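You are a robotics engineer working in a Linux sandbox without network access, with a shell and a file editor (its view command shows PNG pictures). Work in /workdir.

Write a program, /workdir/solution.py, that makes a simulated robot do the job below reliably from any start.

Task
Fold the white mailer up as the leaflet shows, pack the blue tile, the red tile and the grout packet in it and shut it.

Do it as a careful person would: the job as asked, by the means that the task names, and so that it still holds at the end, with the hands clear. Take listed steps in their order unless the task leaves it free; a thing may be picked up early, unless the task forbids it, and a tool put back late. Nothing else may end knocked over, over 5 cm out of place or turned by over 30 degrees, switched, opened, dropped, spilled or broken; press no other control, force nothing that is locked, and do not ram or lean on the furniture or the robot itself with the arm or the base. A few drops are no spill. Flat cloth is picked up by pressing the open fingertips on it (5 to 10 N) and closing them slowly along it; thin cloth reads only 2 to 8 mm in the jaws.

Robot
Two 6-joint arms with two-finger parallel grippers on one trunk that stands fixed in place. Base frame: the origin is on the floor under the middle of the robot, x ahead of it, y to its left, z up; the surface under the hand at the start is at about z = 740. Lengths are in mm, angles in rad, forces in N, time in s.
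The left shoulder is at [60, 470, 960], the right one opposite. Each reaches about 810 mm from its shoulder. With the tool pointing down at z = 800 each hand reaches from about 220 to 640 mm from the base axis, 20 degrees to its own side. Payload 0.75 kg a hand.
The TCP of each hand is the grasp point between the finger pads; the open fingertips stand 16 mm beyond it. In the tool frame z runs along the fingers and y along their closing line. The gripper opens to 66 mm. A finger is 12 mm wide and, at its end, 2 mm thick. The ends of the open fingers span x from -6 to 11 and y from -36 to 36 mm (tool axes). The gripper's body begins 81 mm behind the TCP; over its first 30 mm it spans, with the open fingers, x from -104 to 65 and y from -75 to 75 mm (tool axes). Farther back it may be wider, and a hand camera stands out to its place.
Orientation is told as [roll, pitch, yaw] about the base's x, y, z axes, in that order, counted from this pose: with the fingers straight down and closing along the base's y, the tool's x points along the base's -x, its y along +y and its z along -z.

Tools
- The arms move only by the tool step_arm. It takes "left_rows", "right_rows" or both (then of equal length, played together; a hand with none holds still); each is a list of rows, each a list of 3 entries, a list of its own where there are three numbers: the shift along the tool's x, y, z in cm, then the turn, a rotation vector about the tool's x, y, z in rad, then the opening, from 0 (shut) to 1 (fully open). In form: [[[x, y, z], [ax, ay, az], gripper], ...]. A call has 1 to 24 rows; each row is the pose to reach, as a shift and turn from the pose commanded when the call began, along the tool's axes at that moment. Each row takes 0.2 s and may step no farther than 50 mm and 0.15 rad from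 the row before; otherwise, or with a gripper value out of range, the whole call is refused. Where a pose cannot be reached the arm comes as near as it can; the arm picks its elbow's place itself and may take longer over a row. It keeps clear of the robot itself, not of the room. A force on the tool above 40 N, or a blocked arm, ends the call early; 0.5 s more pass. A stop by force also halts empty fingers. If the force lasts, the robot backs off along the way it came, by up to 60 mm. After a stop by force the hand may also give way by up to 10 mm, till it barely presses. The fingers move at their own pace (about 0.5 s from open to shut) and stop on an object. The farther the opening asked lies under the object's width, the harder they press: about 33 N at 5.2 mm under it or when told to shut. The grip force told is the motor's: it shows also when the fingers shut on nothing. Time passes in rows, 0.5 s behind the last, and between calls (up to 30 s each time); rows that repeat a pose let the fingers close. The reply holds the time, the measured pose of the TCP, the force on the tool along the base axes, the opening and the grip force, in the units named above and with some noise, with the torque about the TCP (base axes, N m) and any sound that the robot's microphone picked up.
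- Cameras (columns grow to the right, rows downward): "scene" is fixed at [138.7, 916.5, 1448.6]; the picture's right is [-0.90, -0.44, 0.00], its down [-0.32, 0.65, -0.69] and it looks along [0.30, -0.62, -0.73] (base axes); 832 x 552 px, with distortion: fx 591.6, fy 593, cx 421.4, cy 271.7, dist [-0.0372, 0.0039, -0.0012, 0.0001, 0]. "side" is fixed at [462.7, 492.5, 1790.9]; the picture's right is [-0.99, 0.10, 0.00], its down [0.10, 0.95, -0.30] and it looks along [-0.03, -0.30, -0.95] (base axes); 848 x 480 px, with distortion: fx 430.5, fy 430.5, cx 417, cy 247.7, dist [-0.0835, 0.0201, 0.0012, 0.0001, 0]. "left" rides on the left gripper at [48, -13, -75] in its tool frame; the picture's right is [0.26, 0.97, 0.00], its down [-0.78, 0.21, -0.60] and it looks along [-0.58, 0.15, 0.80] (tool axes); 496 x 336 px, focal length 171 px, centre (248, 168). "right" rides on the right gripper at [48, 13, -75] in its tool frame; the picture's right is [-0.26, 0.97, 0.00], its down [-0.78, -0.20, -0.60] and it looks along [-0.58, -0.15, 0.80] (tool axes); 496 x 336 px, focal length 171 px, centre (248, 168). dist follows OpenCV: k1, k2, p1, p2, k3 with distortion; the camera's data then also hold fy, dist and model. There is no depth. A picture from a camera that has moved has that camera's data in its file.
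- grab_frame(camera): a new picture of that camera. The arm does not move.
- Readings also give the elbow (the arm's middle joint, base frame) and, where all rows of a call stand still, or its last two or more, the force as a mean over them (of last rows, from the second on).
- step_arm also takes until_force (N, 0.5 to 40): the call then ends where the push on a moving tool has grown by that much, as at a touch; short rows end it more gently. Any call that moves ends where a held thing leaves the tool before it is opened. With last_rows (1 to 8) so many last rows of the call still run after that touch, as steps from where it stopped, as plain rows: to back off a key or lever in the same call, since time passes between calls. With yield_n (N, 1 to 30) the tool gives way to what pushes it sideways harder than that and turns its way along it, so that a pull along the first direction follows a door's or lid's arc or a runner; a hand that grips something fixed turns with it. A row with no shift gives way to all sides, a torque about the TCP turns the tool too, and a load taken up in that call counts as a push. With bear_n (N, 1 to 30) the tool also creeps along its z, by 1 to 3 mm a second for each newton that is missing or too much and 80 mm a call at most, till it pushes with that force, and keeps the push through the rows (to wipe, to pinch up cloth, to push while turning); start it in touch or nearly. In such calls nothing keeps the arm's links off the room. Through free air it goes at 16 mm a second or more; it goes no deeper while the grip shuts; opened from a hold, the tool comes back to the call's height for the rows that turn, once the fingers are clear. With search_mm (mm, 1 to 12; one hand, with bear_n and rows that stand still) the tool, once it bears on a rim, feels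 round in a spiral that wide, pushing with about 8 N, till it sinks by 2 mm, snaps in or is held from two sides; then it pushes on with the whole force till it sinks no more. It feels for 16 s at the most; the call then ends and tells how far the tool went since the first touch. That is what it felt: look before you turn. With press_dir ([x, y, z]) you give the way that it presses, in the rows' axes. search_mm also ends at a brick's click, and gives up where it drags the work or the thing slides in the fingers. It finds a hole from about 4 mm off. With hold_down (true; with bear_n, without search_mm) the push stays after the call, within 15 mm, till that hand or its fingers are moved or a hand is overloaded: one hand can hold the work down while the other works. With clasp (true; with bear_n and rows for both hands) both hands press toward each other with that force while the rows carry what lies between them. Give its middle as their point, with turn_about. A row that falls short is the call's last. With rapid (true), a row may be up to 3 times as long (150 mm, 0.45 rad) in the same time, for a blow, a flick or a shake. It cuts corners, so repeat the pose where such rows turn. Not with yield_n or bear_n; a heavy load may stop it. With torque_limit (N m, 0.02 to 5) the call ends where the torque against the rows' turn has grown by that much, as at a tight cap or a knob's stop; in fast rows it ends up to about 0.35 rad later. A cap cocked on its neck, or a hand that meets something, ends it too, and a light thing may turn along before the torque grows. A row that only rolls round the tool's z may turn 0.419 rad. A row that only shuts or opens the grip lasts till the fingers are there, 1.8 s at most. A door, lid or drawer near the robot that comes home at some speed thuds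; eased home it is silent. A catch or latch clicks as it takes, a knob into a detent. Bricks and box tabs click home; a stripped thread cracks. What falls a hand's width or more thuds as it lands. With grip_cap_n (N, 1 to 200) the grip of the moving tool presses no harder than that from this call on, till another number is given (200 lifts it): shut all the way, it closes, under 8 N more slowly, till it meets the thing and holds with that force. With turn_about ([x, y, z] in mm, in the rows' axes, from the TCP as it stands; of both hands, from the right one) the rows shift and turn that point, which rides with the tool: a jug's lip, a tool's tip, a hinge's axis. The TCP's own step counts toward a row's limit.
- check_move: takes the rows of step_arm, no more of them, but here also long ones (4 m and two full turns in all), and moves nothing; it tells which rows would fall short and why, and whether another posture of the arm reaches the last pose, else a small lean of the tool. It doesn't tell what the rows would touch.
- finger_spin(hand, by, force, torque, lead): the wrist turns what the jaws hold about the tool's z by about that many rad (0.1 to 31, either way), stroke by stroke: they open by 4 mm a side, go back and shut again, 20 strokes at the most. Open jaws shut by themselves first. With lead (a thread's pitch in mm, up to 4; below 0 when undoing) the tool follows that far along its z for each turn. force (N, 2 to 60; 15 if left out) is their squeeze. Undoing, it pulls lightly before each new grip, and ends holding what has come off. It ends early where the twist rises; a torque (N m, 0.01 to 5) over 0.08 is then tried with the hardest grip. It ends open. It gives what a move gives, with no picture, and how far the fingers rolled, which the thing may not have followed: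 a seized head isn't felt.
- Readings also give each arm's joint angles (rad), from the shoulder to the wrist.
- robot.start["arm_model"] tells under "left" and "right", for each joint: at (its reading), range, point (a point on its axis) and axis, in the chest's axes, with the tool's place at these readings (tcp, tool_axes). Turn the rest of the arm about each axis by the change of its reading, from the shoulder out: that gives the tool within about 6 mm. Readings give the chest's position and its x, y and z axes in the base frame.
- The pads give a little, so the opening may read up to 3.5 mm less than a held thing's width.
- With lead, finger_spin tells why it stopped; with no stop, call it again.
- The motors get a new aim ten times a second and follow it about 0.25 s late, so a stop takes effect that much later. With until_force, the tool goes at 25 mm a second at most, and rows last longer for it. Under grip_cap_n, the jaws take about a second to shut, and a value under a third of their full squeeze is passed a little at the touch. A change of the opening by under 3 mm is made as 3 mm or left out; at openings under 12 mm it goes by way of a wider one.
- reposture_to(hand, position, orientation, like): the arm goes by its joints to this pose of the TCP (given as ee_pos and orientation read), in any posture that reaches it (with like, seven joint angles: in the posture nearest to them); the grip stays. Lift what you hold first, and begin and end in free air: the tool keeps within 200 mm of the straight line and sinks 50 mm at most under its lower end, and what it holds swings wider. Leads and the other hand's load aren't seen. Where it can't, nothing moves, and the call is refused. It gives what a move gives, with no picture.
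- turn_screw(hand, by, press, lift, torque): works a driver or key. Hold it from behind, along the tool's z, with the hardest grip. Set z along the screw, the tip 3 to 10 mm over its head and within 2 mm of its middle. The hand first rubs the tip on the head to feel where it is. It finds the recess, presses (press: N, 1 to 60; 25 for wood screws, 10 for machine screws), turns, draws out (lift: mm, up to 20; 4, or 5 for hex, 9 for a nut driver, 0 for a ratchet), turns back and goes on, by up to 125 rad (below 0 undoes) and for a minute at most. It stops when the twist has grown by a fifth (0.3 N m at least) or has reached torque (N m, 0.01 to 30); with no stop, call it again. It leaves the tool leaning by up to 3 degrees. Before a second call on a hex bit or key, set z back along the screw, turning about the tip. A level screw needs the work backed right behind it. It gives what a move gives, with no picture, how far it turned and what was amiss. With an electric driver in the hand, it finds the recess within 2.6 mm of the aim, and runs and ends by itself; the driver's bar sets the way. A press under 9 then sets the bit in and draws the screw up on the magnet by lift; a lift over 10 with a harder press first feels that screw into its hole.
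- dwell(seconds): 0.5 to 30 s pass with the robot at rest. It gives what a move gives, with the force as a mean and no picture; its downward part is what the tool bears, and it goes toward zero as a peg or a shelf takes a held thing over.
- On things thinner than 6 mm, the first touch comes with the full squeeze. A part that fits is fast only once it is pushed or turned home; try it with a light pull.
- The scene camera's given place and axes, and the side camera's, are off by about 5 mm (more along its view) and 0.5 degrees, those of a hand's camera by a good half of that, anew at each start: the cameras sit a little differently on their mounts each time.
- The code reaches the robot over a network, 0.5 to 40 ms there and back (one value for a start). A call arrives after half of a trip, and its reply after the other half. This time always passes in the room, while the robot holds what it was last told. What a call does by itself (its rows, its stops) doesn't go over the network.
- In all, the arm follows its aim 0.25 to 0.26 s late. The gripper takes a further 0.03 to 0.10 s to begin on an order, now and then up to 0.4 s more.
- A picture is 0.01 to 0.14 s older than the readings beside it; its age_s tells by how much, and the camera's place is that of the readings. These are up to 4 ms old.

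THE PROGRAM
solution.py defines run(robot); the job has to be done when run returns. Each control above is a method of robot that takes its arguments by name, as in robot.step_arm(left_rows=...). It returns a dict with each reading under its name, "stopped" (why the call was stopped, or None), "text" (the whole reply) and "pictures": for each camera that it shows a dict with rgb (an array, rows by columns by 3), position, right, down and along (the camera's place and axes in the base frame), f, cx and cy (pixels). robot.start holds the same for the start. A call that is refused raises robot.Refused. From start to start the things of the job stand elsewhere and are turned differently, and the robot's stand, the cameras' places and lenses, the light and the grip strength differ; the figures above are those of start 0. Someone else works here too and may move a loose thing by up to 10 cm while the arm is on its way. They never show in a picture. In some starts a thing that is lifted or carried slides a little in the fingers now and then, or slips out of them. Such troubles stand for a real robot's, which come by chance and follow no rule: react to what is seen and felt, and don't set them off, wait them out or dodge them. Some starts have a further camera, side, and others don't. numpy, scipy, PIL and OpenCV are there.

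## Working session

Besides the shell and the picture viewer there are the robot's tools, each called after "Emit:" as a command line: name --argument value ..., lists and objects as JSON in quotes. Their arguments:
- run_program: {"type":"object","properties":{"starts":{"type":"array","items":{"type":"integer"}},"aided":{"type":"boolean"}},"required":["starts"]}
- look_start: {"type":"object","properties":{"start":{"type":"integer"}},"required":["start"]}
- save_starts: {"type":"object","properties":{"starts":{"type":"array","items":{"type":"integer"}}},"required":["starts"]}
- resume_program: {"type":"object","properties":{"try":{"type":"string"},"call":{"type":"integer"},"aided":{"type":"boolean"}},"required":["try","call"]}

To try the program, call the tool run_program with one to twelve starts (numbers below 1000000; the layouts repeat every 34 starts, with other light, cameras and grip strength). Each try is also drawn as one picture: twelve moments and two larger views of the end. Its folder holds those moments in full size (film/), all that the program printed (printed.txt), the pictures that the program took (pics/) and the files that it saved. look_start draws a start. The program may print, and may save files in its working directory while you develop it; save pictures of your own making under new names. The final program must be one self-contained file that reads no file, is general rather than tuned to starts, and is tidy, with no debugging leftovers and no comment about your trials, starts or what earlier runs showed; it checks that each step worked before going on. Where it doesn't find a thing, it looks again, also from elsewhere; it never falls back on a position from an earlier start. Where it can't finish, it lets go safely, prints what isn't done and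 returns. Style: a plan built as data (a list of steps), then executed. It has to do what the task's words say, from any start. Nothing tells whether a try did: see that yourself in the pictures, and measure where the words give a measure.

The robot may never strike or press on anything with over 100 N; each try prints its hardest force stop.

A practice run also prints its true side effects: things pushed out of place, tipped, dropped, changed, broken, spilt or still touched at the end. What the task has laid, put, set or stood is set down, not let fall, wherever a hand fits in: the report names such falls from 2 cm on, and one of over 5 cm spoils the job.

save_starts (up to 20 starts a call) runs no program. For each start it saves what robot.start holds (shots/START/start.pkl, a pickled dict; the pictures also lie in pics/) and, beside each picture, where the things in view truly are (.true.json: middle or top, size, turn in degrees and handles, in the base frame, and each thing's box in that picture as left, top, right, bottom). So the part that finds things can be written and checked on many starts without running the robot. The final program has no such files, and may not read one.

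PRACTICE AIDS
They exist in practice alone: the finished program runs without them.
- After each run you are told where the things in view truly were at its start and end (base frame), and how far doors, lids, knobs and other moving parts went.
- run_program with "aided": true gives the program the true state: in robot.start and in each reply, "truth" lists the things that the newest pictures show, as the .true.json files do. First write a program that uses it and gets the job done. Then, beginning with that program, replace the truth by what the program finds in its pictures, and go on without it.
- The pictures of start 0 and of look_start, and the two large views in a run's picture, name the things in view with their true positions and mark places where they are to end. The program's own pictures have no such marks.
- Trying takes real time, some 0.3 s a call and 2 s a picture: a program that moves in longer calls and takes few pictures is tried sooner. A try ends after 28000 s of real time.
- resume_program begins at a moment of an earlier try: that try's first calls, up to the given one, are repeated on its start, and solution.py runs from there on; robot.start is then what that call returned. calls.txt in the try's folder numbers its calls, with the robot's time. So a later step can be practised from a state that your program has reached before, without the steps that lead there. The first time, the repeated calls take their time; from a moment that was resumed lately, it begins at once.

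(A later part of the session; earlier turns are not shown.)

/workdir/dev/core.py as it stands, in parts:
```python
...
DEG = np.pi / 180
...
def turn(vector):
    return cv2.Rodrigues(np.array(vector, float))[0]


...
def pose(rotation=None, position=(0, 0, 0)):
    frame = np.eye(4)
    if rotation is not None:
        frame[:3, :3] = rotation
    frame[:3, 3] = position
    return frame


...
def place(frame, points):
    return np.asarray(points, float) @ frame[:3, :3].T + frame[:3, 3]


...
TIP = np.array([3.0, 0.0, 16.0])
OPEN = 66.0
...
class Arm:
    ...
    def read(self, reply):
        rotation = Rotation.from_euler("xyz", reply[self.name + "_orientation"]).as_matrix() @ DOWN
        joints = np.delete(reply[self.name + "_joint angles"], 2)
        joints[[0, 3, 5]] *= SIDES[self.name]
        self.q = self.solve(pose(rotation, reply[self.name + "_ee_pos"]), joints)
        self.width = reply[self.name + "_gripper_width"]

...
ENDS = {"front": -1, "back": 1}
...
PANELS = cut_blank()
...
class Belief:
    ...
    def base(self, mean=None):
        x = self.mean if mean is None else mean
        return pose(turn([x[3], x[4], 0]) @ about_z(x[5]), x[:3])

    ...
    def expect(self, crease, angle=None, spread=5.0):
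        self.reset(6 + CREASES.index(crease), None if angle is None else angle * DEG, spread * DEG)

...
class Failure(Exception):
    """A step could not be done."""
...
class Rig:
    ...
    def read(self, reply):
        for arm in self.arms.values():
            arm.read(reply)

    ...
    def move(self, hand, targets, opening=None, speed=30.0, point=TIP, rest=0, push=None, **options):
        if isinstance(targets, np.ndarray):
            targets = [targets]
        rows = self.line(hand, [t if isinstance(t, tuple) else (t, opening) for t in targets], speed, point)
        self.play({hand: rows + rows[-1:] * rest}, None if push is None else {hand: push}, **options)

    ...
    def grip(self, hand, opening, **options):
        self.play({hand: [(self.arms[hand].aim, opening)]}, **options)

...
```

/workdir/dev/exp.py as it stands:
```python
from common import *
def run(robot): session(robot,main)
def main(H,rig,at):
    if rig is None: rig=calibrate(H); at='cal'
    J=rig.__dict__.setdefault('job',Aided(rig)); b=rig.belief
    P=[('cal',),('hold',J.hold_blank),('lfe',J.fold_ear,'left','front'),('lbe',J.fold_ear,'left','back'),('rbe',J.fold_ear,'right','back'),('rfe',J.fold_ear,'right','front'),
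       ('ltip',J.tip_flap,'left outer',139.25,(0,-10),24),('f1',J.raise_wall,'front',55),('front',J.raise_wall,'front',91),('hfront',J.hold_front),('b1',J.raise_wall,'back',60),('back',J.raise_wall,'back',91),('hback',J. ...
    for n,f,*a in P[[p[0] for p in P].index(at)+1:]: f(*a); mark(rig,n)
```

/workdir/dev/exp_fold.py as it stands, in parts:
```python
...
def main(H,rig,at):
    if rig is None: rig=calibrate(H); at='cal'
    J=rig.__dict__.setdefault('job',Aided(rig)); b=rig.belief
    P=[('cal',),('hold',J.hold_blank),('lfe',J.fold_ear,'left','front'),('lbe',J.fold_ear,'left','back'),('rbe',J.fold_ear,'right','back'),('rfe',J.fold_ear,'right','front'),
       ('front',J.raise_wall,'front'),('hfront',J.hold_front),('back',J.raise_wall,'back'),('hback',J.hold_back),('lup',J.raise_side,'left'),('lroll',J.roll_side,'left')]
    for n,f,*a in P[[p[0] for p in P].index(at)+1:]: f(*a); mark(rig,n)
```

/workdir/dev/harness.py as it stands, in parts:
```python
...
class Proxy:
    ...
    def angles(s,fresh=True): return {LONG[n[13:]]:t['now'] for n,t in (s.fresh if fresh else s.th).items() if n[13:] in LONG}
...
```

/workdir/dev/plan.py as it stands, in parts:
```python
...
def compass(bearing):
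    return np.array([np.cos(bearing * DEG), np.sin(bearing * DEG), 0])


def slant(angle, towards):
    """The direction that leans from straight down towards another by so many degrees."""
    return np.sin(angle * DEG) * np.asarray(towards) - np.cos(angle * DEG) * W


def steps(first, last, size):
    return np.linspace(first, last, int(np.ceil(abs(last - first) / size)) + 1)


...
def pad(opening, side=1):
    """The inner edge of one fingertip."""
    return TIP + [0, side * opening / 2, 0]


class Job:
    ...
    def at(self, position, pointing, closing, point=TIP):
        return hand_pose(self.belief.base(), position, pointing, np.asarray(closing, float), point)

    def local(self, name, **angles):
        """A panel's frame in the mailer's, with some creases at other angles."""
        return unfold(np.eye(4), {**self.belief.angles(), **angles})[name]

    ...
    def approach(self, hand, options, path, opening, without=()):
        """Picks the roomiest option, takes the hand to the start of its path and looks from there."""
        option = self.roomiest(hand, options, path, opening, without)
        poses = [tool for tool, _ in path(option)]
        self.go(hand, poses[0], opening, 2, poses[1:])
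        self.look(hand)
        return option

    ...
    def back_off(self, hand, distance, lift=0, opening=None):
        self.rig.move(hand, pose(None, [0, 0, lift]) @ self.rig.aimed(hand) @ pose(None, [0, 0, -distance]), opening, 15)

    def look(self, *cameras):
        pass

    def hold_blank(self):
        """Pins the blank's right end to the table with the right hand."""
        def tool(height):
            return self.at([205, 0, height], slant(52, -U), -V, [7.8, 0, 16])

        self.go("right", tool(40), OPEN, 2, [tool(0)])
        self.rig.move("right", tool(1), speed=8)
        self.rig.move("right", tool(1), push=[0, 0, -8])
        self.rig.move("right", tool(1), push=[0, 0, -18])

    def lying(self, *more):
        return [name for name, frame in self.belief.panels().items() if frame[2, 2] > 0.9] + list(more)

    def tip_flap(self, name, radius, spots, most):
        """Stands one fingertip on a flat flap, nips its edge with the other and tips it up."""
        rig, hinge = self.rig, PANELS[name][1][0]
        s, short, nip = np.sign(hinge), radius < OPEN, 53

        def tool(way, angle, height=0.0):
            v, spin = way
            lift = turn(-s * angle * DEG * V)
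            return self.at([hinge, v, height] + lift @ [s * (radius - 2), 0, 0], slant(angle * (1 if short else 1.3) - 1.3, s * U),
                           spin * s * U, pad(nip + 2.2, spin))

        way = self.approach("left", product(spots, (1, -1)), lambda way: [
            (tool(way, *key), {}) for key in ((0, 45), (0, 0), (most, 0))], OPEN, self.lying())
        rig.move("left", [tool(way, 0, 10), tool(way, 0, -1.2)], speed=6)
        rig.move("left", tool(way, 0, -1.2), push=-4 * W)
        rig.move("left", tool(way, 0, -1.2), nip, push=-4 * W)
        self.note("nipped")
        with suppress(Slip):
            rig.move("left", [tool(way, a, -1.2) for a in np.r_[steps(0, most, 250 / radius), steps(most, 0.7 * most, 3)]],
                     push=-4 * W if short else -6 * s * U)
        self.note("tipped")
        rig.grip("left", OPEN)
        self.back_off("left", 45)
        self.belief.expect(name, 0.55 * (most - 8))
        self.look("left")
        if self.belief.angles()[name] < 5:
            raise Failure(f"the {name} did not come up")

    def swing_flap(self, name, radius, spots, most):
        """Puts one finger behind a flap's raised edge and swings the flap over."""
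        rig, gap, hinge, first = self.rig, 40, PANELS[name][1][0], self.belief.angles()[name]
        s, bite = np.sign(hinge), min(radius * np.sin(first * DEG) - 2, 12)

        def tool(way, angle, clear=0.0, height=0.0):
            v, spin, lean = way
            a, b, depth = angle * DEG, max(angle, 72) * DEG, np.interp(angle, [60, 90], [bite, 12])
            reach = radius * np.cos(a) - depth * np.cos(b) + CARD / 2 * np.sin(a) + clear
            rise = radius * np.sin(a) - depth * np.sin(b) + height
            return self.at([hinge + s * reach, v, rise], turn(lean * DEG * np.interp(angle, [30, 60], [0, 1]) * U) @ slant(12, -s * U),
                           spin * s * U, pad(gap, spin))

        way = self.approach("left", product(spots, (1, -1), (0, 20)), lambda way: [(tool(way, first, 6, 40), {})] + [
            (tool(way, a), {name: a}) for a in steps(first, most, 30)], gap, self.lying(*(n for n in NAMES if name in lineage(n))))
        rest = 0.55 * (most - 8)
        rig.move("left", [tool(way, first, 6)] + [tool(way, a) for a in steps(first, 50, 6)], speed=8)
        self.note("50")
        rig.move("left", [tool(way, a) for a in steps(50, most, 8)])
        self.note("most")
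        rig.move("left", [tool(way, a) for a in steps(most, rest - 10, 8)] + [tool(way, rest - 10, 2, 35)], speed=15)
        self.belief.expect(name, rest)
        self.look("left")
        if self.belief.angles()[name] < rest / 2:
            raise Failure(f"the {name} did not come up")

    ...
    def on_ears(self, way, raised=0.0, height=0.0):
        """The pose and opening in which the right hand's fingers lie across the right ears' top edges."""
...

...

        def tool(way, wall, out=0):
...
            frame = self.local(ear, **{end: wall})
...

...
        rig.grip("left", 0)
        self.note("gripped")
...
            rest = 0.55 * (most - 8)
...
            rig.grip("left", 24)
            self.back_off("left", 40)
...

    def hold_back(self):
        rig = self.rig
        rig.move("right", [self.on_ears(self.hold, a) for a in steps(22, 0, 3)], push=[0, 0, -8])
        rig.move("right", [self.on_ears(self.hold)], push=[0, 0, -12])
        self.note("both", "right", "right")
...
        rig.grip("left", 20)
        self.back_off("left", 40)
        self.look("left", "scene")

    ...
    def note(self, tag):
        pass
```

View /workdir/runs/026_start5/film.png

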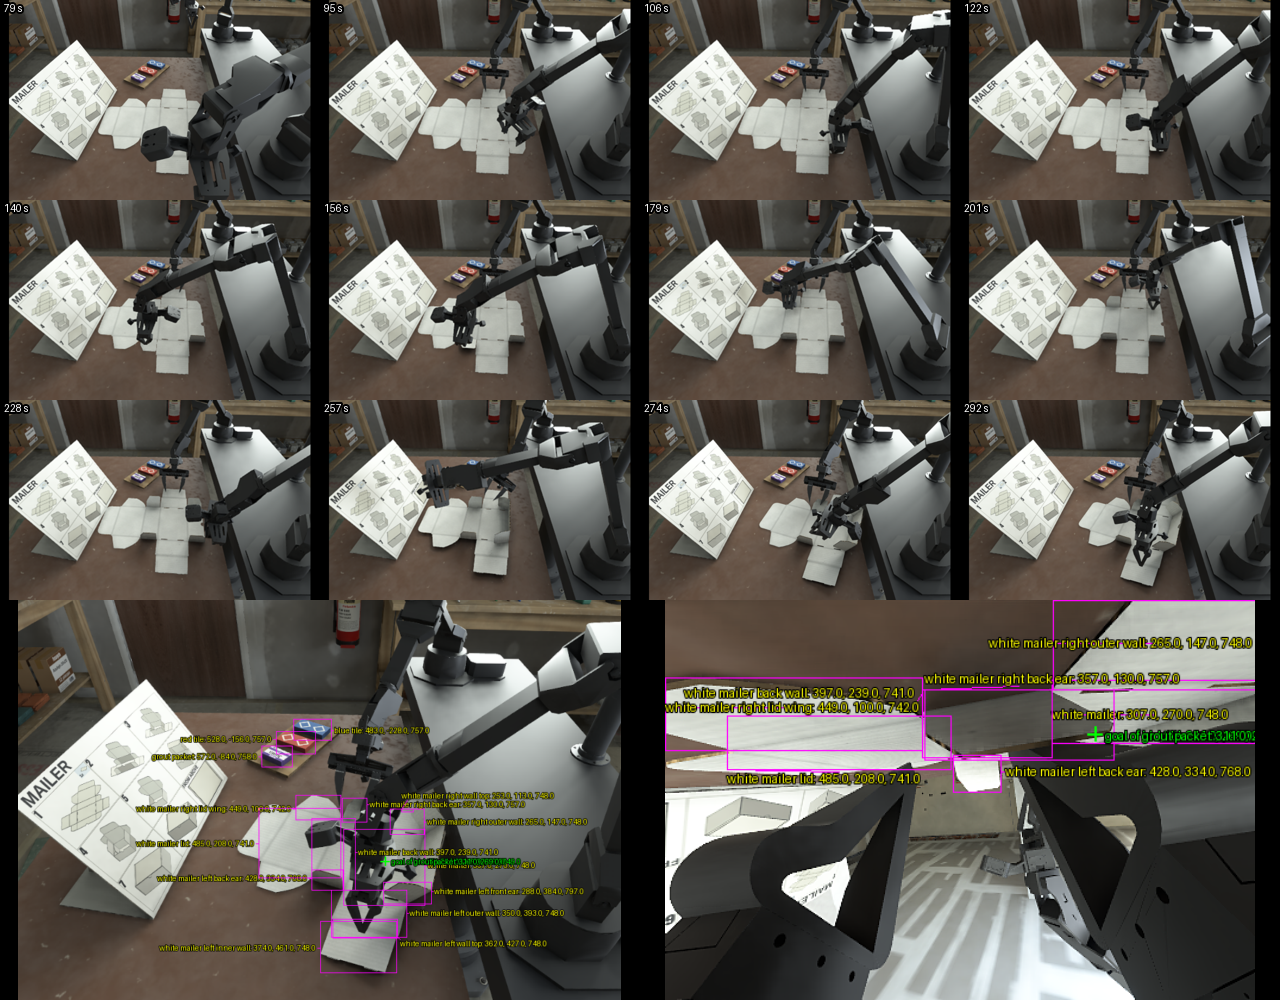

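```bash
cd /workdir
cd dev; python3 - <<'E'
s=open('plan.py').read()
a=s.index('    def raise_wall'); b=s.index('    def hold_back')
s=s[:a]+'''    def raise_wall(self, end, most):
        rig, e, ear, first = self.rig, ENDS[end], f"left {end} ear", self.belief.angles()[end]

        def tool(way, wall, out=0):
            bias, spin = way
            frame = self.local(ear, **{end: wall})
            pointing = frame[:3, :3] @ compass(-e * ((first + most) / 2 + bias))
            return self.at(place(frame, [-127, e * 108, 0]), pointing, spin * frame[:3, 2], TIP + [0, 0, out])

        way = self.approach("left", product((0, -7, 7, -14, 14, -22), (1, -1)), lambda way: [(tool(way, first, 40), {})] + [
            (tool(way, a), {end: a}) for a in steps(first, most, 15)], 24, [ear])
        now = self.belief.angles()[end]
        rig.move("left", tool(way, now), speed=10)
        rig.grip("left", 0)
        self.note("gripped")
        rig.move("left", [tool(way, a) for a in steps(now, most, 5)])
        self.note("most", cam="right")
        self.belief.expect(end, most)
        if most < 85:
            rest = 0.55 * (most - 8)
            rig.move("left", [tool(way, a) for a in steps(most, rest, 5)])
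            rig.grip("left", 24)
            self.back_off("left", 40)
            self.belief.expect(end, rest)
            self.look("left", "right")

'''+s[b:]
s=s.replace('''        self.note("both", "right", "right")
        rig.grip("left", 20)
''','''        self.note("both", "right", "right")
        rig.move("right", pose(None, -18 * self.belief.base()[:3, 0]) @ self.on_ears(self.hold)[0], speed=4, push=[0, 0, -12])
        self.note("in", "right", "right")
        rig.grip("left", 20)
''').replace("push=[0, 0, -6]","push=[0, 0, -8]")
open('plan.py','w').write(s)
s=open('exp.py').read()
s=s.replace("('front',J.raise_wall,'front'),('hfront',J.hold_front),('back',J.raise_wall,'back'),('hback',J.hold_back),('lup',J.raise_side,'left')",
"('ltip',J.tip_flap,'left outer',139.25,(0,-10),24),('f1',J.raise_wall,'front',55),('front',J.raise_wall,'front',91),('hfront',J.hold_front),('b1',J.raise_wall,'back',60),('back',J.raise_wall,'back',91),('hback',J.hold_back),('lup',J.swing_flap,'left outer',139.25,(0,-15,-30),90)")
open('exp.py','w').write(s)
E
W=-50 python3 dry.py 5 26 rfe | cut -c1-150 | tail -50; grep chose /tmp/dry/log.txt
```

```text
(-14, -1) [39. 32. 32. 32. 32. 21.  3.] [-108.  105.   55.] [-80. -29. -84.]
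(14, 1) [-42. -29. -14.   2.  27.  27.  27.] [  91. -122.   30.] [-81. 178.  61.]
(14, -1) no posture 1.88 [-1.1 -0.8 -1.  -2.6 -0.  -0.1 -0.2] [-0.7 -0.7 -0.3 -0.2  0.5  0.8  1.1] [-0.1 -0.2  0.2  1.9 -0.6 -0.5 -0.4]
(-22, 1) [57. 22. 32. 32. 32. 19. -4.] [-108.   76.   56.] [ 55.  21. -72.]
(-22, -1) [52. 33. 33. 33. 33.  7.  1.] [-108.   98.   56.] [-61. -27. -89.]
  ! go:102 left gap 13 body 113 jump 0.50 [-0.7 -0.5  2.2 -2.5 -0.4 -0.2] [-0.3  0.1  2.8 -0.3  1.   1.7]
  ! raise_wall:227 left gap 11 body 69 jump 0.57 [-0.7  0.   1.7 -0.8 -0.3 -0.6] [-0.3  0.6  2.8 -0.   1.4  0.2]
(62, 15) [28. 13. 12.] [148.  61. 150.] [-45. -74. -68.]
(62, 25) [22.  8. 13.] [ 91. -61.  69.] [ -0.  58. -31.]
(62, 5) [33. 18.  5.] [148.  61. 150.] [-44. -66. -75.]
(55, 15) [28. 12. 12.] [ 91. -61.  69.] [ -4.  59. -19.]
(55, 25) [23.  6. 12.] [ 91. -61.  69.] [ -1.  58. -33.]
(55, 5) [34. 17. -2.] [148.  61. 150.] [-33. -66. -81.]
(0, 1) no posture 0.76 [-0.3 -0.3 -0.3 -0.3 -0.3 -0.4 -1.2] [1.9 1.7 1.4 1.1 0.8 0.4 0.1] [ 3.1  3.1 -3.1 -3.  -3.  -2.9 -2. ]
(0, -1) [59. 33. 33. 33. 33. 33. 32.] [-90.  90.  52.] [-25.  -4.  39.]
(0, 1) no posture 0.86 [-0.2 -0.2 -0.2 -0.2 -0.1 -0.1 -0.9] [ 1.9  1.7  1.4  1.   0.7  0.4 -0.1] [-3.1 -3.1 -3.1 -3.  -3.1 -3.1 -2.3]
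(0, -1) [ 6. -9. -9. -9. -9. -9. -9.] [-84.  58. 196.] [-102.  -14.  -94.]
(-7, 1) [47. 25. 25. 25. 25. 25.  6.] [-105.  -17.   58.] [-25.   9. -19.]
(-7, -1) [28.  5.  5.  5.  5.  5.  5.] [-84.  58. 196.] [-115.   -9.  -80.]
(7, 1) no posture 0.53 [-0.2 -0.2 -0.2 -0.1 -0.1 -0.1 -2.9] [ 2.1  1.9  1.5  1.2  0.9  0.5 -0.1] [ 3.1 -3.1 -3.1 -3.1 -3.1 -3.1 -0.3]
(7, -1) no posture 0.4 [-0.2 -0.2 -0.2 -0.1 -0.1 -0.   0.3] [2.2 1.9 1.6 1.2 0.9 0.6 0.2] [-0.   0.   0.1  0.1  0.1 -0.  -0.3]
(-14, 1) no posture 1.29 [-0.2 -0.2 -0.2 -0.2 -0.3 -3.  -0.2] [ 1.5  1.4  1.   0.7  0.3  0.1 -0.5] [-3.1 -3.1 -3.  -3.  -2.9 -0.2 -3.1]
(-14, -1) [50. 22. 22. 22. 22. 22.  3.] [-102.  -27.   63.] [ 29. -14. -33.]
(14, 1) no posture 0.2 [-0.3 -0.2 -0.2 -0.1 -0.1 -0.1  0.1] [2.4 2.1 1.7 1.4 1.1 0.7 0.4] [ 3.1  3.1 -3.1 -3.1 -3.1 -3.1  3. ]
(14, -1) no posture 0.2 [-0.3 -0.2 -0.2 -0.1 -0.1 -0.   0.1] [2.4 2.2 1.7 1.4 1.1 0.7 0.4] [-0.1 -0.   0.   0.1  0.  -0.  -0.2]
(-22, 1) no posture 1.48 [-0.2 -0.2 -0.2 -0.3 -0.7  3.1  3. ] [1.3 1.1 0.8 0.5 0.1 0.3 0.8] [-3.1 -3.  -3.  -2.9 -2.5 -0.1  0. ]
(-22, -1) [55. 32. 32. 32. 32. 16. -2.] [-102.  -27.   63.] [ 22. -14. -36.]
(0, 1, 0) [19. 17. 20. 14. -3.] [-82.  57. 237.] [-54. -18. -88.]
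(0, 1, 20) [19. 17. 28. 51. 15.] [-64.  57. 251.] [-93. -32. -72.]
(0, -1, 0) [39. 29. 28. 33. -8.] [-82.  57. 237.] [ 60.  18. -88.]
(0, -1, 20) no posture 2.12 [-0.3 -0.3 -0.3 -0.3 -0.1] [0.8 0.7 0.7 0.5 0.5] [-2.8 -2.8 -2.9 -3.   2.9]
(-15, 1, 0) [32. 29. 33. 29. -3.] [-82.  57. 237.] [-69. -18. -88.]
(-15, 1, 20) [32. 29. 41. 53. 19.] [-64.  57. 251.] [-107.  -31.  -67.]
(-15, -1, 0) [53. 29. 29. 34.  7.] [-75.  57. 246.] [ 75.  26. -96.]
(-15, -1, 20) no posture 2.18 [-0.3 -0.3 -0.3 -0.3 -0.1] [0.8 0.6 0.7 0.5 0.5] [-2.8 -2.8 -2.9 -3.   2.9]
(-30, 1, 0) [46. 29. 38. 44. -3.] [-82.  57. 237.] [-84. -18. -88.]
(-30, 1, 20) [46. 29. 42. 55. 24.] [-64.  57. 251.] [-121.  -30.  -62.]
(1, 0, 0) no posture 1.99 [-0.8 -0.9 -1.  -1.1 -0.7 -0.2 -0.1] [1.3 1.2 1.2 1.1 0.8 0.7 0.7] [-2.1 -2.1 -2.2 -2.2 -2.8  3.   2.8]
(1, 0, 12) no posture 2.08 [-1.  -1.  -1.1 -1.3 -0.9 -0.1  0.1] [1.2 1.2 1.1 1.  0.6 0.4 0.4] [-1.9 -1.9 -1.9 -1.9 -2.5  2.9  2.6]
(1, 0, 24) [51. 52. 51. 14. 21. 13.  4.] [-70. -60.  69.] [-29.  23. -54.]
(1, -15, 0) no posture 2.05 [-0.8 -0.9 -1.  -1.1 -0.7 -0.2 -0.1] [1.3 1.2 1.2 1.1 0.8 0.7 0.6] [-2.1 -2.1 -2.2 -2.2 -2.7  3.   2.8]
(1, -15, 12) no posture 2.14 [-0.9 -1.  -1.1 -1.3 -1.  -0.1  0.1] [1.2 1.2 1.1 1.  0.5 0.4 0.4] [-1.8 -1.8 -1.9 -1.9 -2.4  2.9  2.6]
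(1, -15, 24) [51. 52. 59. 28. 26.  4. -4.] [-60. -60.  60.] [-21.  31. -39.]
(-1, 0, 0) [ 60.  60.  31.   3. -17. -20. -21.] [-90.  59. 150.] [ -56.   -5. -115.]
(-1, 0, 12) [ 60.  60.  42.  10.  -5. -22. -21.] [-100.   58.  180.] [ -83.    4. -114.]
(-1, 0, 24) [60. 60. 47. 20. 10. -3. -0.] [-100.   58.  180.] [-112.    3.  -88.]
(-1, -15, 0) [ 60.  60.  46.   3. -17. -20. -21.] [-90.  59. 150.] [ -71.   -5. -115.]
(-1, -15, 12) [ 60.  60.  56.  12.  -3. -18. -18.] [-88.  58. 176.] [ -97.   -7. -106.]
(-1, -15, 24) [60. 60. 60. 24. 16.  6. -3.] [-49. -60.  69.] [ 22. -43. -46.]
dry ok t=352
104 chose 20 (-10, 1)
111 chose 14 (-7, -1)
119 chose 11 (0, -1)
125 chose 12 (62, 15)
132 chose 32 (0, -1)
140 chose 6 (-7, 1)
153 chose 24 (-30, 1, 20)
158 chose 4 (1, 0, 24)
```

Emit:
resume_program --try "026_start5" --call 104 --aided true

```text
start 5: the program ran to its end; ended at 239 s after 9 calls; force stops 0; side effects: sample box right inner is still touched; picture: runs/027_start5/film.png
truly, at the start (base frame, mm): white mailer middle [388.0, 224.0, 741.0], turned -92.0 degrees; blue tile middle [483.0, -228.0, 757.0], turned -29.0 degrees; white mailer inside top [392.0, 223.0, 742.0], turned -92.0 degrees; red tile middle [528.0, -156.0, 757.0], turned -29.0 degrees; grout packet middle [572.0, -84.0, 758.0], turned -34.0 degrees; sample board middle [528.0, -156.0, 744.0], turned -31.0 degrees; white mailer right inner wall middle [380.0, 22.0, 741.0], turned to 0.0 degrees (shut 90.0, open 0.0); white mailer right front ear middle [290.0, 106.0, 741.0], turned to -0.0 degrees (shut 90.0, open 0.0); white mailer front wall middle [293.0, 227.0, 741.0], turned to 0.0 degrees (shut 90.0, open 0.0); white mailer right outer wall middle [383.0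, 94.0, 741.0], turned to 0.0 degrees (shut 90.0, open 0.0); white mailer right wall top middle [381.0, 57.0, 741.0], turned to 0.0 degrees (shut 90.0, open 0.0); white mailer right back ear middle [477.0, 99.0, 741.0], turned to 0.0 degrees (shut 90.0, open 0.0); white mailer back wall middle [483.0, 220.0, 741.0], turned to -0.0 degrees (shut 90.0, open 0.0); white mailer left front ear middle [299.0, 348.0, 741.0], turned to -0.0 degrees (shut 90.0, open 0.0); white mailer left outer wall middle [392.0, 353.0, 741.0], turned to -0.0 degrees (shut 90.0, open 0.0); white mailer left wall top middle [394.0, 390.0, 741.0], turned to 0.0 degrees (shut 90.0, open 0.0)
truly, at the end (base frame, mm): white mailer middle [390.0, 223.0, 741.0], turned -93.0 degrees; blue tile middle [483.0, -228.0, 757.0], turned -29.0 degrees; white mailer inside top [394.0, 223.0, 742.0], turned -93.0 degrees; red tile middle [528.0, -156.0, 757.0], turned -29.0 degrees; grout packet middle [572.0, -84.0, 758.0], turned -34.0 degrees; white mailer right inner wall middle [380.0, 21.0, 741.0], turned to 0.4 degrees (shut 90.0, open 0.0); white mailer right wall top middle [382.0, 57.0, 741.0], turned to -0.4 degrees (shut 90.0, open 0.0); white mailer right outer wall middle [383.0, 93.0, 741.0], turned to 0.0 degrees (shut 90.0, open 0.0); white mailer left wall top middle [398.0, 389.0, 741.0], turned to -0.2 degrees (shut 90.0, open 0.0); white mailer left inner wall middle [400.0, 425.0, 741.0], turned to 0.2 degrees (shut 90.0, open 0.0); white mailer left outer wall middle [396.0, 353.0, 741.0], turned to 0.0 degrees (shut 90.0, open 0.0); white mailer left front ear middle [302.0, 328.0, 767.0], turned to 74.7 degrees (shut 90.0, open 0.0); white mailer right back ear middle [478.0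, 117.0, 767.0], turned to 73.9 degrees (shut 90.0, open 0.0); white mailer left back ear middle [488.0, 319.0, 767.0], turned to 74.9 degrees (shut 90.0, open 0.0); white mailer right front ear middle [292.0, 127.0, 767.0], turned to 74.0 degrees (shut 90.0, open 0.0); white mailer right lid wing middle [574.0, 100.0, 741.0], turned to 0.1 degrees (shut 90.0, open 0.0)
truly, parts that move: white mailer right inner wall turns from 90 (shut) to 0 (open) degrees: 0 at the start, 0 to 0.4 on the way, 0.4 at the end; white mailer right front ear turns from 90 (shut) to 0 (open) degrees: -0 at the start, -0 to 145.4 on the way, 74 at the end; white mailer front wall turns from 90 (shut) to 0 (open) degrees: 0 at the start, 0 to 0 on the way, 0 at the end; white mailer right outer wall turns from 90 (shut) to 0 (open) degrees: 0 at the start, -0.4 to 0.1 on the way, 0 at the end; white mailer right wall top turns from 90 (shut) to 0 (open) degrees: 0 at the start, -0.4 to 0 on the way, -0.4 at the end; white mailer right back ear turns from 90 (shut) to 0 (open) degrees: 0 at the start, 0 to 145.3 on the way, 73.9 at the end; white mailer back wall turns from 90 (shut) to 0 (open) degrees: -0 at the start, -0 to -0 on the way, -0 at the end; white mailer left front ear turns from 90 (shut) to 0 (open) degrees: -0 at the start, -0 to 146.5 on the way, 74.7 at the end
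```

```bash
cd /workdir; N=110 ./last 6 .5 | cut -c1-170
```

```text
12:02
104 resumed 026_start5 rfe 0.5
104 chose 20 (-10, 1)
106 look (103/103) | T 389 224 741 -93 t0 rfe=74 rbe=74 lfe=75 lbe=75
109 nipped at [-205.9  -10.     1.1] miss [ 0.5 -0.  -1.7] g 56.2 F [-1 -5 15] | T 389 223 741 -93 t0 rfe=74 rbe=74 lfe=75 lbe=75
110 tipped at [-197.9   -0.4   30.6] miss [-3.4 -9.6 -1.9] g 53.0 F [ 2  8 -6] | T 390 223 741 -93 t0 rfe=74 rbe=74 lfe=75 lbe=75
113 look (101/101) | T 390 223 741 -93 t0 rfe=74 rbe=74 lfe=75 lbe=75
  File " tip_flap:149 < main:8 Failure('the left outer did not come up')
```

```bash
cd /workdir/dev; python3 - <<'E'
s=open('plan.py').read()
s=s.replace("push=-4 * W if short else -6 * s * U)","push=-4 * W if short else -5 * s * self.belief.base()[:3, 0])")
open('plan.py','w').write(s)
E
python3 dry.py 5 26 rfe | cut -c1-150 | tail -3
```

```text
  ! go:102 left gap 13 body 113 jump 0.50 [-0.7 -0.5  2.2 -2.5 -0.4 -0.2] [-0.3  0.1  2.8 -0.3  1.   1.7]
  ! raise_wall:227 left gap 11 body 69 jump 0.57 [-0.7  0.   1.7 -0.8 -0.3 -0.6] [-0.3  0.6  2.8 -0.   1.4  0.2]
dry ok t=352
```

Emit:
resume_program --try "026_start5" --call 104 --aided true

```text
start 5: the program ran to its end; ended at 240 s after 9 calls; force stops 0; side effects: sample box right inner is still touched; picture: runs/028_start5/film.png
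truly, at the start (base frame, mm): white mailer middle [388.0, 224.0, 741.0], turned -92.0 degrees; blue tile middle [483.0, -228.0, 757.0], turned -29.0 degrees; white mailer inside top [392.0, 223.0, 742.0], turned -92.0 degrees; red tile middle [528.0, -156.0, 757.0], turned -29.0 degrees; grout packet middle [572.0, -84.0, 758.0], turned -34.0 degrees; sample board middle [528.0, -156.0, 744.0], turned -31.0 degrees; white mailer right inner wall middle [380.0, 22.0, 741.0], turned to 0.0 degrees (shut 90.0, open 0.0); white mailer right front ear middle [290.0, 106.0, 741.0], turned to -0.0 degrees (shut 90.0, open 0.0); white mailer front wall middle [293.0, 227.0, 741.0], turned to 0.0 degrees (shut 90.0, open 0.0); white mailer right outer wall middle [383.0, 94.0, 741.0], turned to 0.0 degrees (shut 90.0, open 0.0); white mailer right wall top middle [381.0, 57.0, 741.0], turned to 0.0 degrees (shut 90.0, open 0.0); white mailer right back ear middle [477.0, 99.0, 741.0], turned to 0.0 degrees (shut 90.0, open 0.0); white mailer back wall middle [483.0, 220.0, 741.0], turned to -0.0 degrees (shut 90.0, open 0.0); white mailer left front ear middle [299.0, 348.0, 741.0], turned to -0.0 degrees (shut 90.0, open 0.0); white mailer left outer wall middle [392.0, 353.0, 741.0], turned to -0.0 degrees (shut 90.0, open 0.0); white mailer left wall top middle [394.0, 390.0, 741.0], turned to 0.0 degrees (shut 90.0, open 0.0)
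truly, at the end (base frame, mm): white mailer middle [390.0, 222.0, 741.0], turned -93.0 degrees; blue tile middle [483.0, -228.0, 757.0], turned -29.0 degrees; white mailer inside top [394.0, 222.0, 742.0], turned -93.0 degrees; red tile middle [528.0, -156.0, 757.0], turned -29.0 degrees; grout packet middle [572.0, -84.0, 758.0], turned -34.0 degrees; white mailer right inner wall middle [380.0, 20.0, 741.0], turned to 0.3 degrees (shut 90.0, open 0.0); white mailer right wall top middle [382.0, 56.0, 741.0], turned to -0.3 degrees (shut 90.0, open 0.0); white mailer right outer wall middle [384.0, 92.0, 741.0], turned to -0.0 degrees (shut 90.0, open 0.0); white mailer left wall top middle [398.0, 388.0, 741.0], turned to -0.5 degrees (shut 90.0, open 0.0); white mailer left inner wall middle [400.0, 424.0, 741.0], turned to -0.3 degrees (shut 90.0, open 0.0); white mailer left outer wall middle [396.0, 352.0, 741.0], turned to 0.4 degrees (shut 90.0, open 0.0); white mailer left front ear middle [301.0, 327.0, 767.0], turned to 74.7 degrees (shut 90.0, open 0.0); white mailer right back ear middle [478.0, 117.0, 767.0], turned to 73.9 degrees (shut 90.0, open 0.0); white mailer left back ear middle [488.0, 318.0, 767.0], turned to 74.9 degrees (shut 90.0, open 0.0); white mailer right front ear middle [292.0, 126.0, 767.0], turned to 74.0 degrees (shut 90.0, open 0.0); white mailer right lid wing middle [574.0, 100.0, 741.0], turned to 0.1 degrees (shut 90.0, open 0.0)
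truly, parts that move: white mailer right inner wall turns from 90 (shut) to 0 (open) degrees: 0 at the start, 0 to 0.4 on the way, 0.3 at the end; white mailer right front ear turns from 90 (shut) to 0 (open) degrees: -0 at the start, -0 to 74.1 on the way, 74 at the end; white mailer front wall turns from 90 (shut) to 0 (open) degrees: 0 at the start, 0 to 0 on the way, 0 at the end; white mailer right outer wall turns from 90 (shut) to 0 (open) degrees: 0 at the start, 0 to 0 on the way, -0 at the end; white mailer right wall top turns from 90 (shut) to 0 (open) degrees: 0 at the start, -0.3 to 0 on the way, -0.3 at the end; white mailer right back ear turns from 90 (shut) to 0 (open) degrees: 0 at the start, 0 to 74 on the way, 73.9 at the end; white mailer back wall turns from 90 (shut) to 0 (open) degrees: -0 at the start, -0 to -0 on the way, -0 at the end; white mailer left front ear turns from 90 (shut) to 0 (open) degrees: -0 at the start, -0 to 74.8 on the way, 74.7 at the end
```

```bash
cd /workdir; N=110 ./last 6 .5 | cut -c1-170
```

```text
12:12
104 resumed 026_start5 rfe 0.2
104 chose 20 (-10, 1)
106 look (104/104) | T 389 224 741 -93 t0 rfe=74 rbe=74 lfe=75 lbe=75
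109 nipped at [-204.9  -10.4    1.2] miss [-0.5  0.5 -1.8] g 56.6 F [ 0 -3 15] | T 389 222 741 -93 t0 rfe=74 rbe=74 lfe=75 lbe=75
110 tipped at [-190.9   -8.2   28.3] miss [-10.4  -1.8   0.5] g 53.4 F [ 3  8 -6] | T 390 222 741 -93 t0 rfe=74 rbe=74 lfe=75 lbe=75
113 look (102/102) | T 390 222 741 -93 t0 rfe=74 rbe=74 lfe=75 lbe=75
  File " tip_flap:149 < main:8 Failure('the left outer did not come up')
```

```bash
cd /workdir; grep -n "def lift_flap" -A32 dev/plan_old.py; grep -h "li=\|lr=" runs/01[89]*/log.txt runs/02[01]*/log.txt | head -20 | cut -c1-170; tail -22 runs/020*/log.txt | cut -c1-170
```

```text
141:    def lift_flap(self, name, s, hinge, edge, v, most):
142-        """Presses one fingertip on a flat flap's crease, nips its edge with the other and tips it up."""
143-        rig, press = self.rig, [0, 0, -4]
144-        pivot = pad(55.2, -1) - [0, edge - hinge - EAR_LENGTH, 0]
145-
146-        def tool(spin, height, roll):
147-            return self.at([s * hinge, v, height], slant(roll, s * U), spin * s * U, pivot * [1, spin, 1])
148-
149-        flat = [name for name, frame in self.belief.panels().items() if frame[2, 2] > 0.9]
150-        spin = self.roomiest("left", (1, -1), lambda spin: [(tool(spin, *key), {}) for key in ((45, 0), (0, 0), (0, most))],
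151-                             OPEN, flat)
152-        self.go("left", tool(spin, 45, 0), OPEN, 2, [tool(spin, 0, most)])
153-        self.look("left")
154-        rig.move("left", [tool(spin, 10, -1.3), tool(spin, 0, -1.3)], speed=6)
155-        rig.move("left", tool(spin, 0, -1.3), push=press)
156-        rig.move("left", tool(spin, 0, -1.3), 53, push=press)
157-        with suppress(Slip):
158-            rig.move("left", [tool(spin, 0, most), tool(spin, 0, most - 12)], speed=5, push=press, point=pivot * [1, spin, 1])
159-        self.note("tipped")
160-        rig.grip("left", OPEN)
161-        self.back_off("left", 45)
162-
163-    def raise_wall(self, end):
164-        rig, e, ear = self.rig, ENDS[end], f"left {end} ear"
165-        self.lift_flap(ear, -1, EAR_HINGE, EAR_HINGE + EAR_LENGTH, e * 88, 40)
166-        self.belief.expect(ear, 18)
167-        self.look("left")
168-
169-        def tool(wall, flap=None, out=0):
170-            dip = np.interp(wall, [30, 130], [38, 27])
171-            if flap is None:
172-                flap = np.arctan(np.cos(wall * DEG) * np.tan(dip * DEG)) / DEG
173-            frame = self.local(ear, **{end: wall, ear: flap})
46 tipped at [-194.7    0.3   22.3] miss [-0.4 -0.3  3.2] g 53.0 | T 388 223 741 -92 t0 lr=-2 li=6
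47 eased at [-200.1   -0.1   13.3] miss [-2.6  0.1  0.6] g 53.0 | T 388 223 741 -92 t0 lr=-2 li=6
48 opened at [-204.3    0.3   14.9] miss [ 1.6 -0.3 -1. ] g 65.1 | T 388 223 741 -92 t0 lr=-4 li=4
50 look (108/111) | T 388 223 741 -92 t0 lr=-1 li=7
53 look (115/118) | T 388 223 741 -92 t0 lr=-1 li=7
57 tipped at [-115.1   88.2   19.9] miss [ 0.6 -0.2 -2.2] g 53.8 | T 388 222 741 -92 t0 lr=-1 li=7 lbe=41
112 gripped at [-220.1  -35.    36.2] miss [12.4 -0.  -0.1] g 0.0 | T 388 218 741 -92 t0 rfe=-1 rbe=-1 lo=16 li=-2 lfe=75 lbe=66
114 up at [-70.5 -35.6 116.1] miss [ 0.1  0.6 -0.7] g 0.0 | T 390 216 741 -93 t0 F=63 B=51 rfe=-1 rbe=-1 lo=12 lr=2 lfe=75 lbe=66
118 look (200/288) | T 390 216 741 -93 t0 rfe=-1 rbe=-1 lo=12 lr=2 li=-1 lfe=75 lbe=66
120 look (239/246) | T 390 216 741 -93 t0 rfe=-1 rbe=-1 lo=12 lr=2 li=-1 lfe=75 lbe=66
122 gripped at [-208.4   -0.7   36.8] miss [ 0.7  0.7 -0.7] g 0.8 | T 390 216 741 -93 t0 rfe=-1 rbe=-1 lo=3 lr=16 li=18 lfe=75 lbe=66
124 up at [-72.3   0.7 117.2] miss [ 2.  -0.7 -1.8] g 0.8 | T 390 216 741 -93 t0 F=63 rfe=-1 rbe=-1 lo=87 lr=16 li=17 lfe=88 lbe=89
128 look (227/273) | T 390 216 741 -93 t0 rfe=-1 rbe=-1 lo=40 lr=6 li=7 lfe=75 lbe=70
130 look (87/91) | T 390 216 741 -93 t0 rfe=-1 rbe=-1 lo=40 lr=6 li=7 lfe=75 lbe=70
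132 (90, 50) at [-93.4   0.3  78.1] miss [ 2.8 -0.3 -1.8] g 34.7 | T 390 216 741 -93 t0 rfe=-1 rbe=-1 lo=95 lr=10 li=11 lfe=101 lbe=99
134 (90, 90) at [-85.4   2.4  68.4] miss [ 0.9 -2.4 -2.5] g 32.0 | T 390 216 741 -93 t0 B=53 rfe=-1 rbe=-1 lo=106 lr=12 li=12 lfe=124 lbe=117
136 (90, 135) at [-84.6   1.5  45. ] miss [ 3.4 -1.5 -1.8] g 31.2 | T 390 216 741 -93 t0 B=52 rfe=-1 rbe=-1 lo=122 lr=7 li=8 lfe=146 lbe=137
138 (90, 168) at [-91.9   1.9  21.1] miss [ 4.  -1.9 -2.9] g 17.6 | T 390 216 741 -93 t0 B=50 rfe=-1 rbe=-1 lo=128 lr=7 li=8 lfe=152 lbe=145
140 squeezed at [-95.1   0.5  18.1] miss [ 1.8 -0.5 -1.3] g 0.0 | T 390 216 741 -93 t0 B=49 rfe=-1 rbe=-1 lo=113 lr=12 li=14 lfe=128 lbe=125
144 look (57/374) | T 391 214 766 -93 t11 F=57 ro=5 rr=3 ri=3 rfe=-1 lo=96 lr=6 li=8 lfe=100 lbe=99
88 150 at [-130.9  -36.3   36.4] miss [ 1.3  2.9 -1.2] g 1.2 | T 388 221 744 -92 t2 F=145 ro=-7 rr=2 ri=3 rfe=-4 rbe=-1 lo=2 lfe=-24 lbe=2
89 82 at [-133.   -63.2   43.9] miss [ 0.1 -0.1 -2. ] g 0.8 | T 388 221 742 -92 t1 F=81 ro=1 rfe=-1 rbe=-1 lfe=4 lbe=2
92 look (86/176) | T 388 221 741 -92 t0 rfe=-1 rbe=-1 lfe=2 lbe=2
92 MARK front t=192 real 193
92 chose 5 (42, 30, 60, 90)
94 look (61/171) | T 388 221 741 -92 t0 rfe=-1 rbe=-1 lfe=2 lbe=2
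96 150 at [-57.   45.3  45.7] miss [ 1.2 -0.9 -1. ] g 0.0 | T 388 221 741 -92 t0 B=52 rfe=-1 rbe=-1 lfe=2 lbe=137
98 look (148/223) | T 388 221 741 -92 t0 rfe=-1 rbe=-1 lfe=2 lbe=66
98 MARK lbe t=206 real 219
98 chose 30 (12, 60, 30, 90)
101 look (133/156) | T 388 221 741 -92 t0 F=75 rfe=-1 rbe=-1 lfe=2 lbe=66
104 150 at [-58.2 -44.3  45. ] miss [0.9 0.9 0.9] g 0.0 | T 388 221 741 -92 t0 F=63 B=51 rfe=-1 rbe=-1 lfe=143 lbe=66
106 look (97/184) | T 388 221 741 -92 t0 F=63 rfe=-1 rbe=-1 lfe=75 lbe=66
106 MARK lfe t=225 real 248
106 chose 21 (-1, -35)
110 look (108/196) | T 388 221 741 -92 t0 rfe=-1 rbe=-1 lfe=75 lbe=66
112 gripped at [-220.1  -35.    36.2] miss [12.4 -0.  -0.1] g 0.0 | T 388 218 741 -92 t0 rfe=-1 rbe=-1 lo=16 li=-2 lfe=75 lbe=66
114 up at [-70.5 -35.6 116.1] miss [ 0.1  0.6 -0.7] g 0.0 | T 390 216 741 -93 t0 F=63 B=51 rfe=-1 rbe=-1 lo=12 lr=2 lfe=75 lbe=66
118 look (200/288) | T 390 216 741 -93 t0 rfe=-1 rbe=-1 lo=12 lr=2 li=-1 lfe=75 lbe=66
118 MARK lup t=253 real 291
118 chose 0 None
  File " roomiest:82 < approach:90 < roll_side:245 < main:7 Failure('the left hand has no room to work')
```

```bash
cd /workdir/dev; python3 - <<'E'
s=open('plan.py').read()
a=s.index('    def tip_flap'); b=s.index('    def swing_flap')
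s=s[:a]+'''    def tip_flap(self, name, radius, spots, most):
        """Stands one fingertip on a flat flap's crease, nips its edge with the other and tips it up."""
        rig, hinge = self.rig, PANELS[name][1][0]
        s, nip = np.sign(hinge), min(radius - 4.2, 58.5)

        def tool(way, angle, height=0.0):
            v, spin = way
            lift = turn(-s * angle * DEG * V)
            return self.at([hinge, v, height] + lift @ [s * (radius - 1), 0, 0], slant(angle - 1.3, s * U),
                           spin * s * U, pad(nip + 3.2, spin))

        way = self.approach("left", product(spots, (1, -1)), lambda way: [
            (tool(way, *key), {}) for key in ((0, 45), (0, 0), (most, 0))], OPEN, self.lying())
        rig.move("left", [tool(way, 0, 10), tool(way, 0, -1.2)], speed=6)
        self.note("down")
        rig.move("left", tool(way, 0, -1.2), push=-4 * W)
        rig.move("left", tool(way, 0, -1.2), nip, push=-4 * W)
        self.note("nipped")
        with suppress(Slip):
            rig.move("left", [tool(way, a, -1.2) for a in np.r_[steps(0, most, 4), steps(most, 0.7 * most, 3)]],
                     push=-4 * W)
        self.note("tipped")
        rig.grip("left", OPEN)
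        self.back_off("left", 45)
        self.belief.expect(name, 0.55 * (most - 8))
        self.look("left")
        if self.belief.angles()[name] < 4:
            raise Failure(f"the {name} did not come up")

'''+s[b:]
open('plan.py','w').write(s)
s=open('exp.py').read()
s=s.replace("J.tip_flap,'left outer',139.25,(0,-10),24","J.tip_flap,'left inner',66.3,(0,-10),55").replace(",('lup',J.swing_flap,'left outer',139.25,(0,-15,-30),90),('lroll',J.roll_side,'left')","")
open('exp.py','w').write(s)
E
python3 dry.py 5 26 rfe | cut -c1-150 | tail -3
```

```text
  ! go:102 left gap 13 body 113 jump 0.50 [-0.7 -0.5  2.2 -2.5 -0.4 -0.2] [-0.3  0.1  2.8 -0.3  1.   1.7]
  ! raise_wall:228 left gap 11 body 69 jump 0.57 [-0.7  0.   1.7 -0.8 -0.3 -0.6] [-0.3  0.6  2.8 -0.   1.4  0.2]
dry ok t=308
```

Emit:
resume_program --try "026_start5" --call 104 --aided true

```text
start 5: the program ran to its end; ended at 240 s after 9 calls; force stops 0; side effects: sample box right inner is still touched; picture: runs/029_start5/film.png
truly, at the start (base frame, mm): white mailer middle [388.0, 224.0, 741.0], turned -92.0 degrees; blue tile middle [483.0, -228.0, 757.0], turned -29.0 degrees; white mailer inside top [392.0, 223.0, 742.0], turned -92.0 degrees; red tile middle [528.0, -156.0, 757.0], turned -29.0 degrees; grout packet middle [572.0, -84.0, 758.0], turned -34.0 degrees; sample board middle [528.0, -156.0, 744.0], turned -31.0 degrees; white mailer right inner wall middle [380.0, 22.0, 741.0], turned to 0.0 degrees (shut 90.0, open 0.0); white mailer right front ear middle [290.0, 106.0, 741.0], turned to -0.0 degrees (shut 90.0, open 0.0); white mailer front wall middle [293.0, 227.0, 741.0], turned to 0.0 degrees (shut 90.0, open 0.0); white mailer right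 outer wall middle [383.0, 94.0, 741.0], turned to 0.0 degrees (shut 90.0, open 0.0); white mailer right wall top middle [381.0, 57.0, 741.0], turned to 0.0 degrees (shut 90.0, open 0.0); white mailer right back ear middle [477.0, 99.0, 741.0], turned to 0.0 degrees (shut 90.0, open 0.0); white mailer back wall middle [483.0, 220.0, 741.0], turned to -0.0 degrees (shut 90.0, open 0.0); white mailer left front ear middle [299.0, 348.0, 741.0], turned to -0.0 degrees (shut 90.0, open 0.0); white mailer left outer wall middle [392.0, 353.0, 741.0], turned to -0.0 degrees (shut 90.0, open 0.0); white mailer left wall top middle [394.0, 390.0, 741.0], turned to 0.0 degrees (shut 90.0, open 0.0)
truly, at the end (base frame, mm): white mailer middle [389.0, 224.0, 741.0], turned -93.0 degrees; blue tile middle [483.0, -228.0, 757.0], turned -29.0 degrees; white mailer inside top [393.0, 223.0, 742.0], turned -93.0 degrees; red tile middle [528.0, -156.0, 757.0], turned -29.0 degrees; grout packet middle [572.0, -84.0, 758.0], turned -34.0 degrees; white mailer right inner wall middle [380.0, 22.0, 741.0], turned to 0.3 degrees (shut 90.0, open 0.0); white mailer right wall top middle [382.0, 57.0, 741.0], turned to -0.3 degrees (shut 90.0, open 0.0); white mailer left wall top middle [397.0, 390.0, 741.0], turned to -0.1 degrees (shut 90.0, open 0.0); white mailer left outer wall middle [395.0, 353.0, 741.0], turned to 0.0 degrees (shut 90.0, open 0.0); white mailer left inner wall middle [398.0, 425.0, 741.0], turned to 0.1 degrees (shut 90.0, open 0.0); white mailer right outer wall middle [383.0, 94.0, 741.0], turned to -0.0 degrees (shut 90.0, open 0.0); white mailer left back ear middle [487.0, 320.0, 767.0], turned to 75.0 degrees (shut 90.0, open 0.0); white mailer left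 front ear middle [300.0, 328.0, 767.0], turned to 74.8 degrees (shut 90.0, open 0.0); white mailer right back ear middle [478.0, 118.0, 767.0], turned to 74.0 degrees (shut 90.0, open 0.0); white mailer right front ear middle [291.0, 127.0, 767.0], turned to 74.1 degrees (shut 90.0, open 0.0); white mailer back wall middle [484.0, 219.0, 741.0], turned to -0.0 degrees (shut 90.0, open 0.0)
truly, parts that move: white mailer right inner wall turns from 90 (shut) to 0 (open) degrees: 0 at the start, 0 to 0.3 on the way, 0.3 at the end; white mailer right front ear turns from 90 (shut) to 0 (open) degrees: -0 at the start, -0 to 74.1 on the way, 74.1 at the end; white mailer front wall turns from 90 (shut) to 0 (open) degrees: 0 at the start, 0 to 0 on the way, 0 at the end; white mailer right outer wall turns from 90 (shut) to 0 (open) degrees: 0 at the start, 0 to 0 on the way, -0 at the end; white mailer right wall top turns from 90 (shut) to 0 (open) degrees: 0 at the start, -0.3 to 0 on the way, -0.3 at the end; white mailer right back ear turns from 90 (shut) to 0 (open) degrees: 0 at the start, 0 to 74 on the way, 74 at the end; white mailer back wall turns from 90 (shut) to 0 (open) degrees: -0 at the start, -0 to -0 on the way, -0 at the end; white mailer left front ear turns from 90 (shut) to 0 (open) degrees: -0 at the start, -0 to 74.8 on the way, 74.8 at the end
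```

```bash
cd /workdir; N=110 ./last 6 .5 | cut -c1-170
```

```text
12:14
104 resumed 026_start5 rfe 0.2
104 chose 7 (0, 1)
106 look (96/96) | T 389 224 741 -93 t0 rfe=74 rbe=74 lfe=75 lbe=75
107 down at [-202.9   -0.6    1. ] miss [-0.2  0.6 -1.5] g 65.5 F [-1  1 12] | T 389 224 741 -93 t0 rfe=74 rbe=74 lfe=75 lbe=75
109 nipped at [-203.1   -0.3    0.8] miss [-0.1  0.3 -1.3] g 62.4 F [-1 -4 16] | T 389 224 741 -93 t0 rfe=74 rbe=74 lfe=75 lbe=75
110 tipped at [-193.3    0.4   20.1] miss [-1.9 -0.4  0.7] g 58.1 F [ 4  7 -4] | T 389 224 741 -93 t0 rfe=74 rbe=74 lfe=75 lbe=75
113 look (115/119) | T 389 224 741 -93 t0 rfe=74 rbe=74 lfe=75 lbe=75
  File " tip_flap:150 < main:8 Failure('the left inner did not come up')
```

```bash
cd /workdir/dev; python3 - <<'E'
s=open('plan.py').read()
s=s.replace("lift @ [s * (radius - 1), 0, 0]","lift @ [s * (radius - 1 - min(angle / 5, 4)), 0, 0]")
s=s.replace('''        with suppress(Slip):
            rig.move("left", [tool(way, a, -1.2) for a in np.r_[steps(0, most, 4), steps(most, 0.7 * most, 3)]],
                     push=-4 * W)
''','''        for a0, a1 in zip((0, 8, 16, 24, 32, 40), (8, 16, 24, 32, 40, 24)):
            with suppress(Slip):
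                rig.move("left", [tool(way, a, -1.2) for a in steps(a0, a1, 4)[1:]], push=-4 * W)
            self.note(str(a1), cam="left")
''')
open('plan.py','w').write(s)
E
python3 dry.py 5 26 rfe | cut -c1-150 | tail -1
```

```text
dry ok t=308
```

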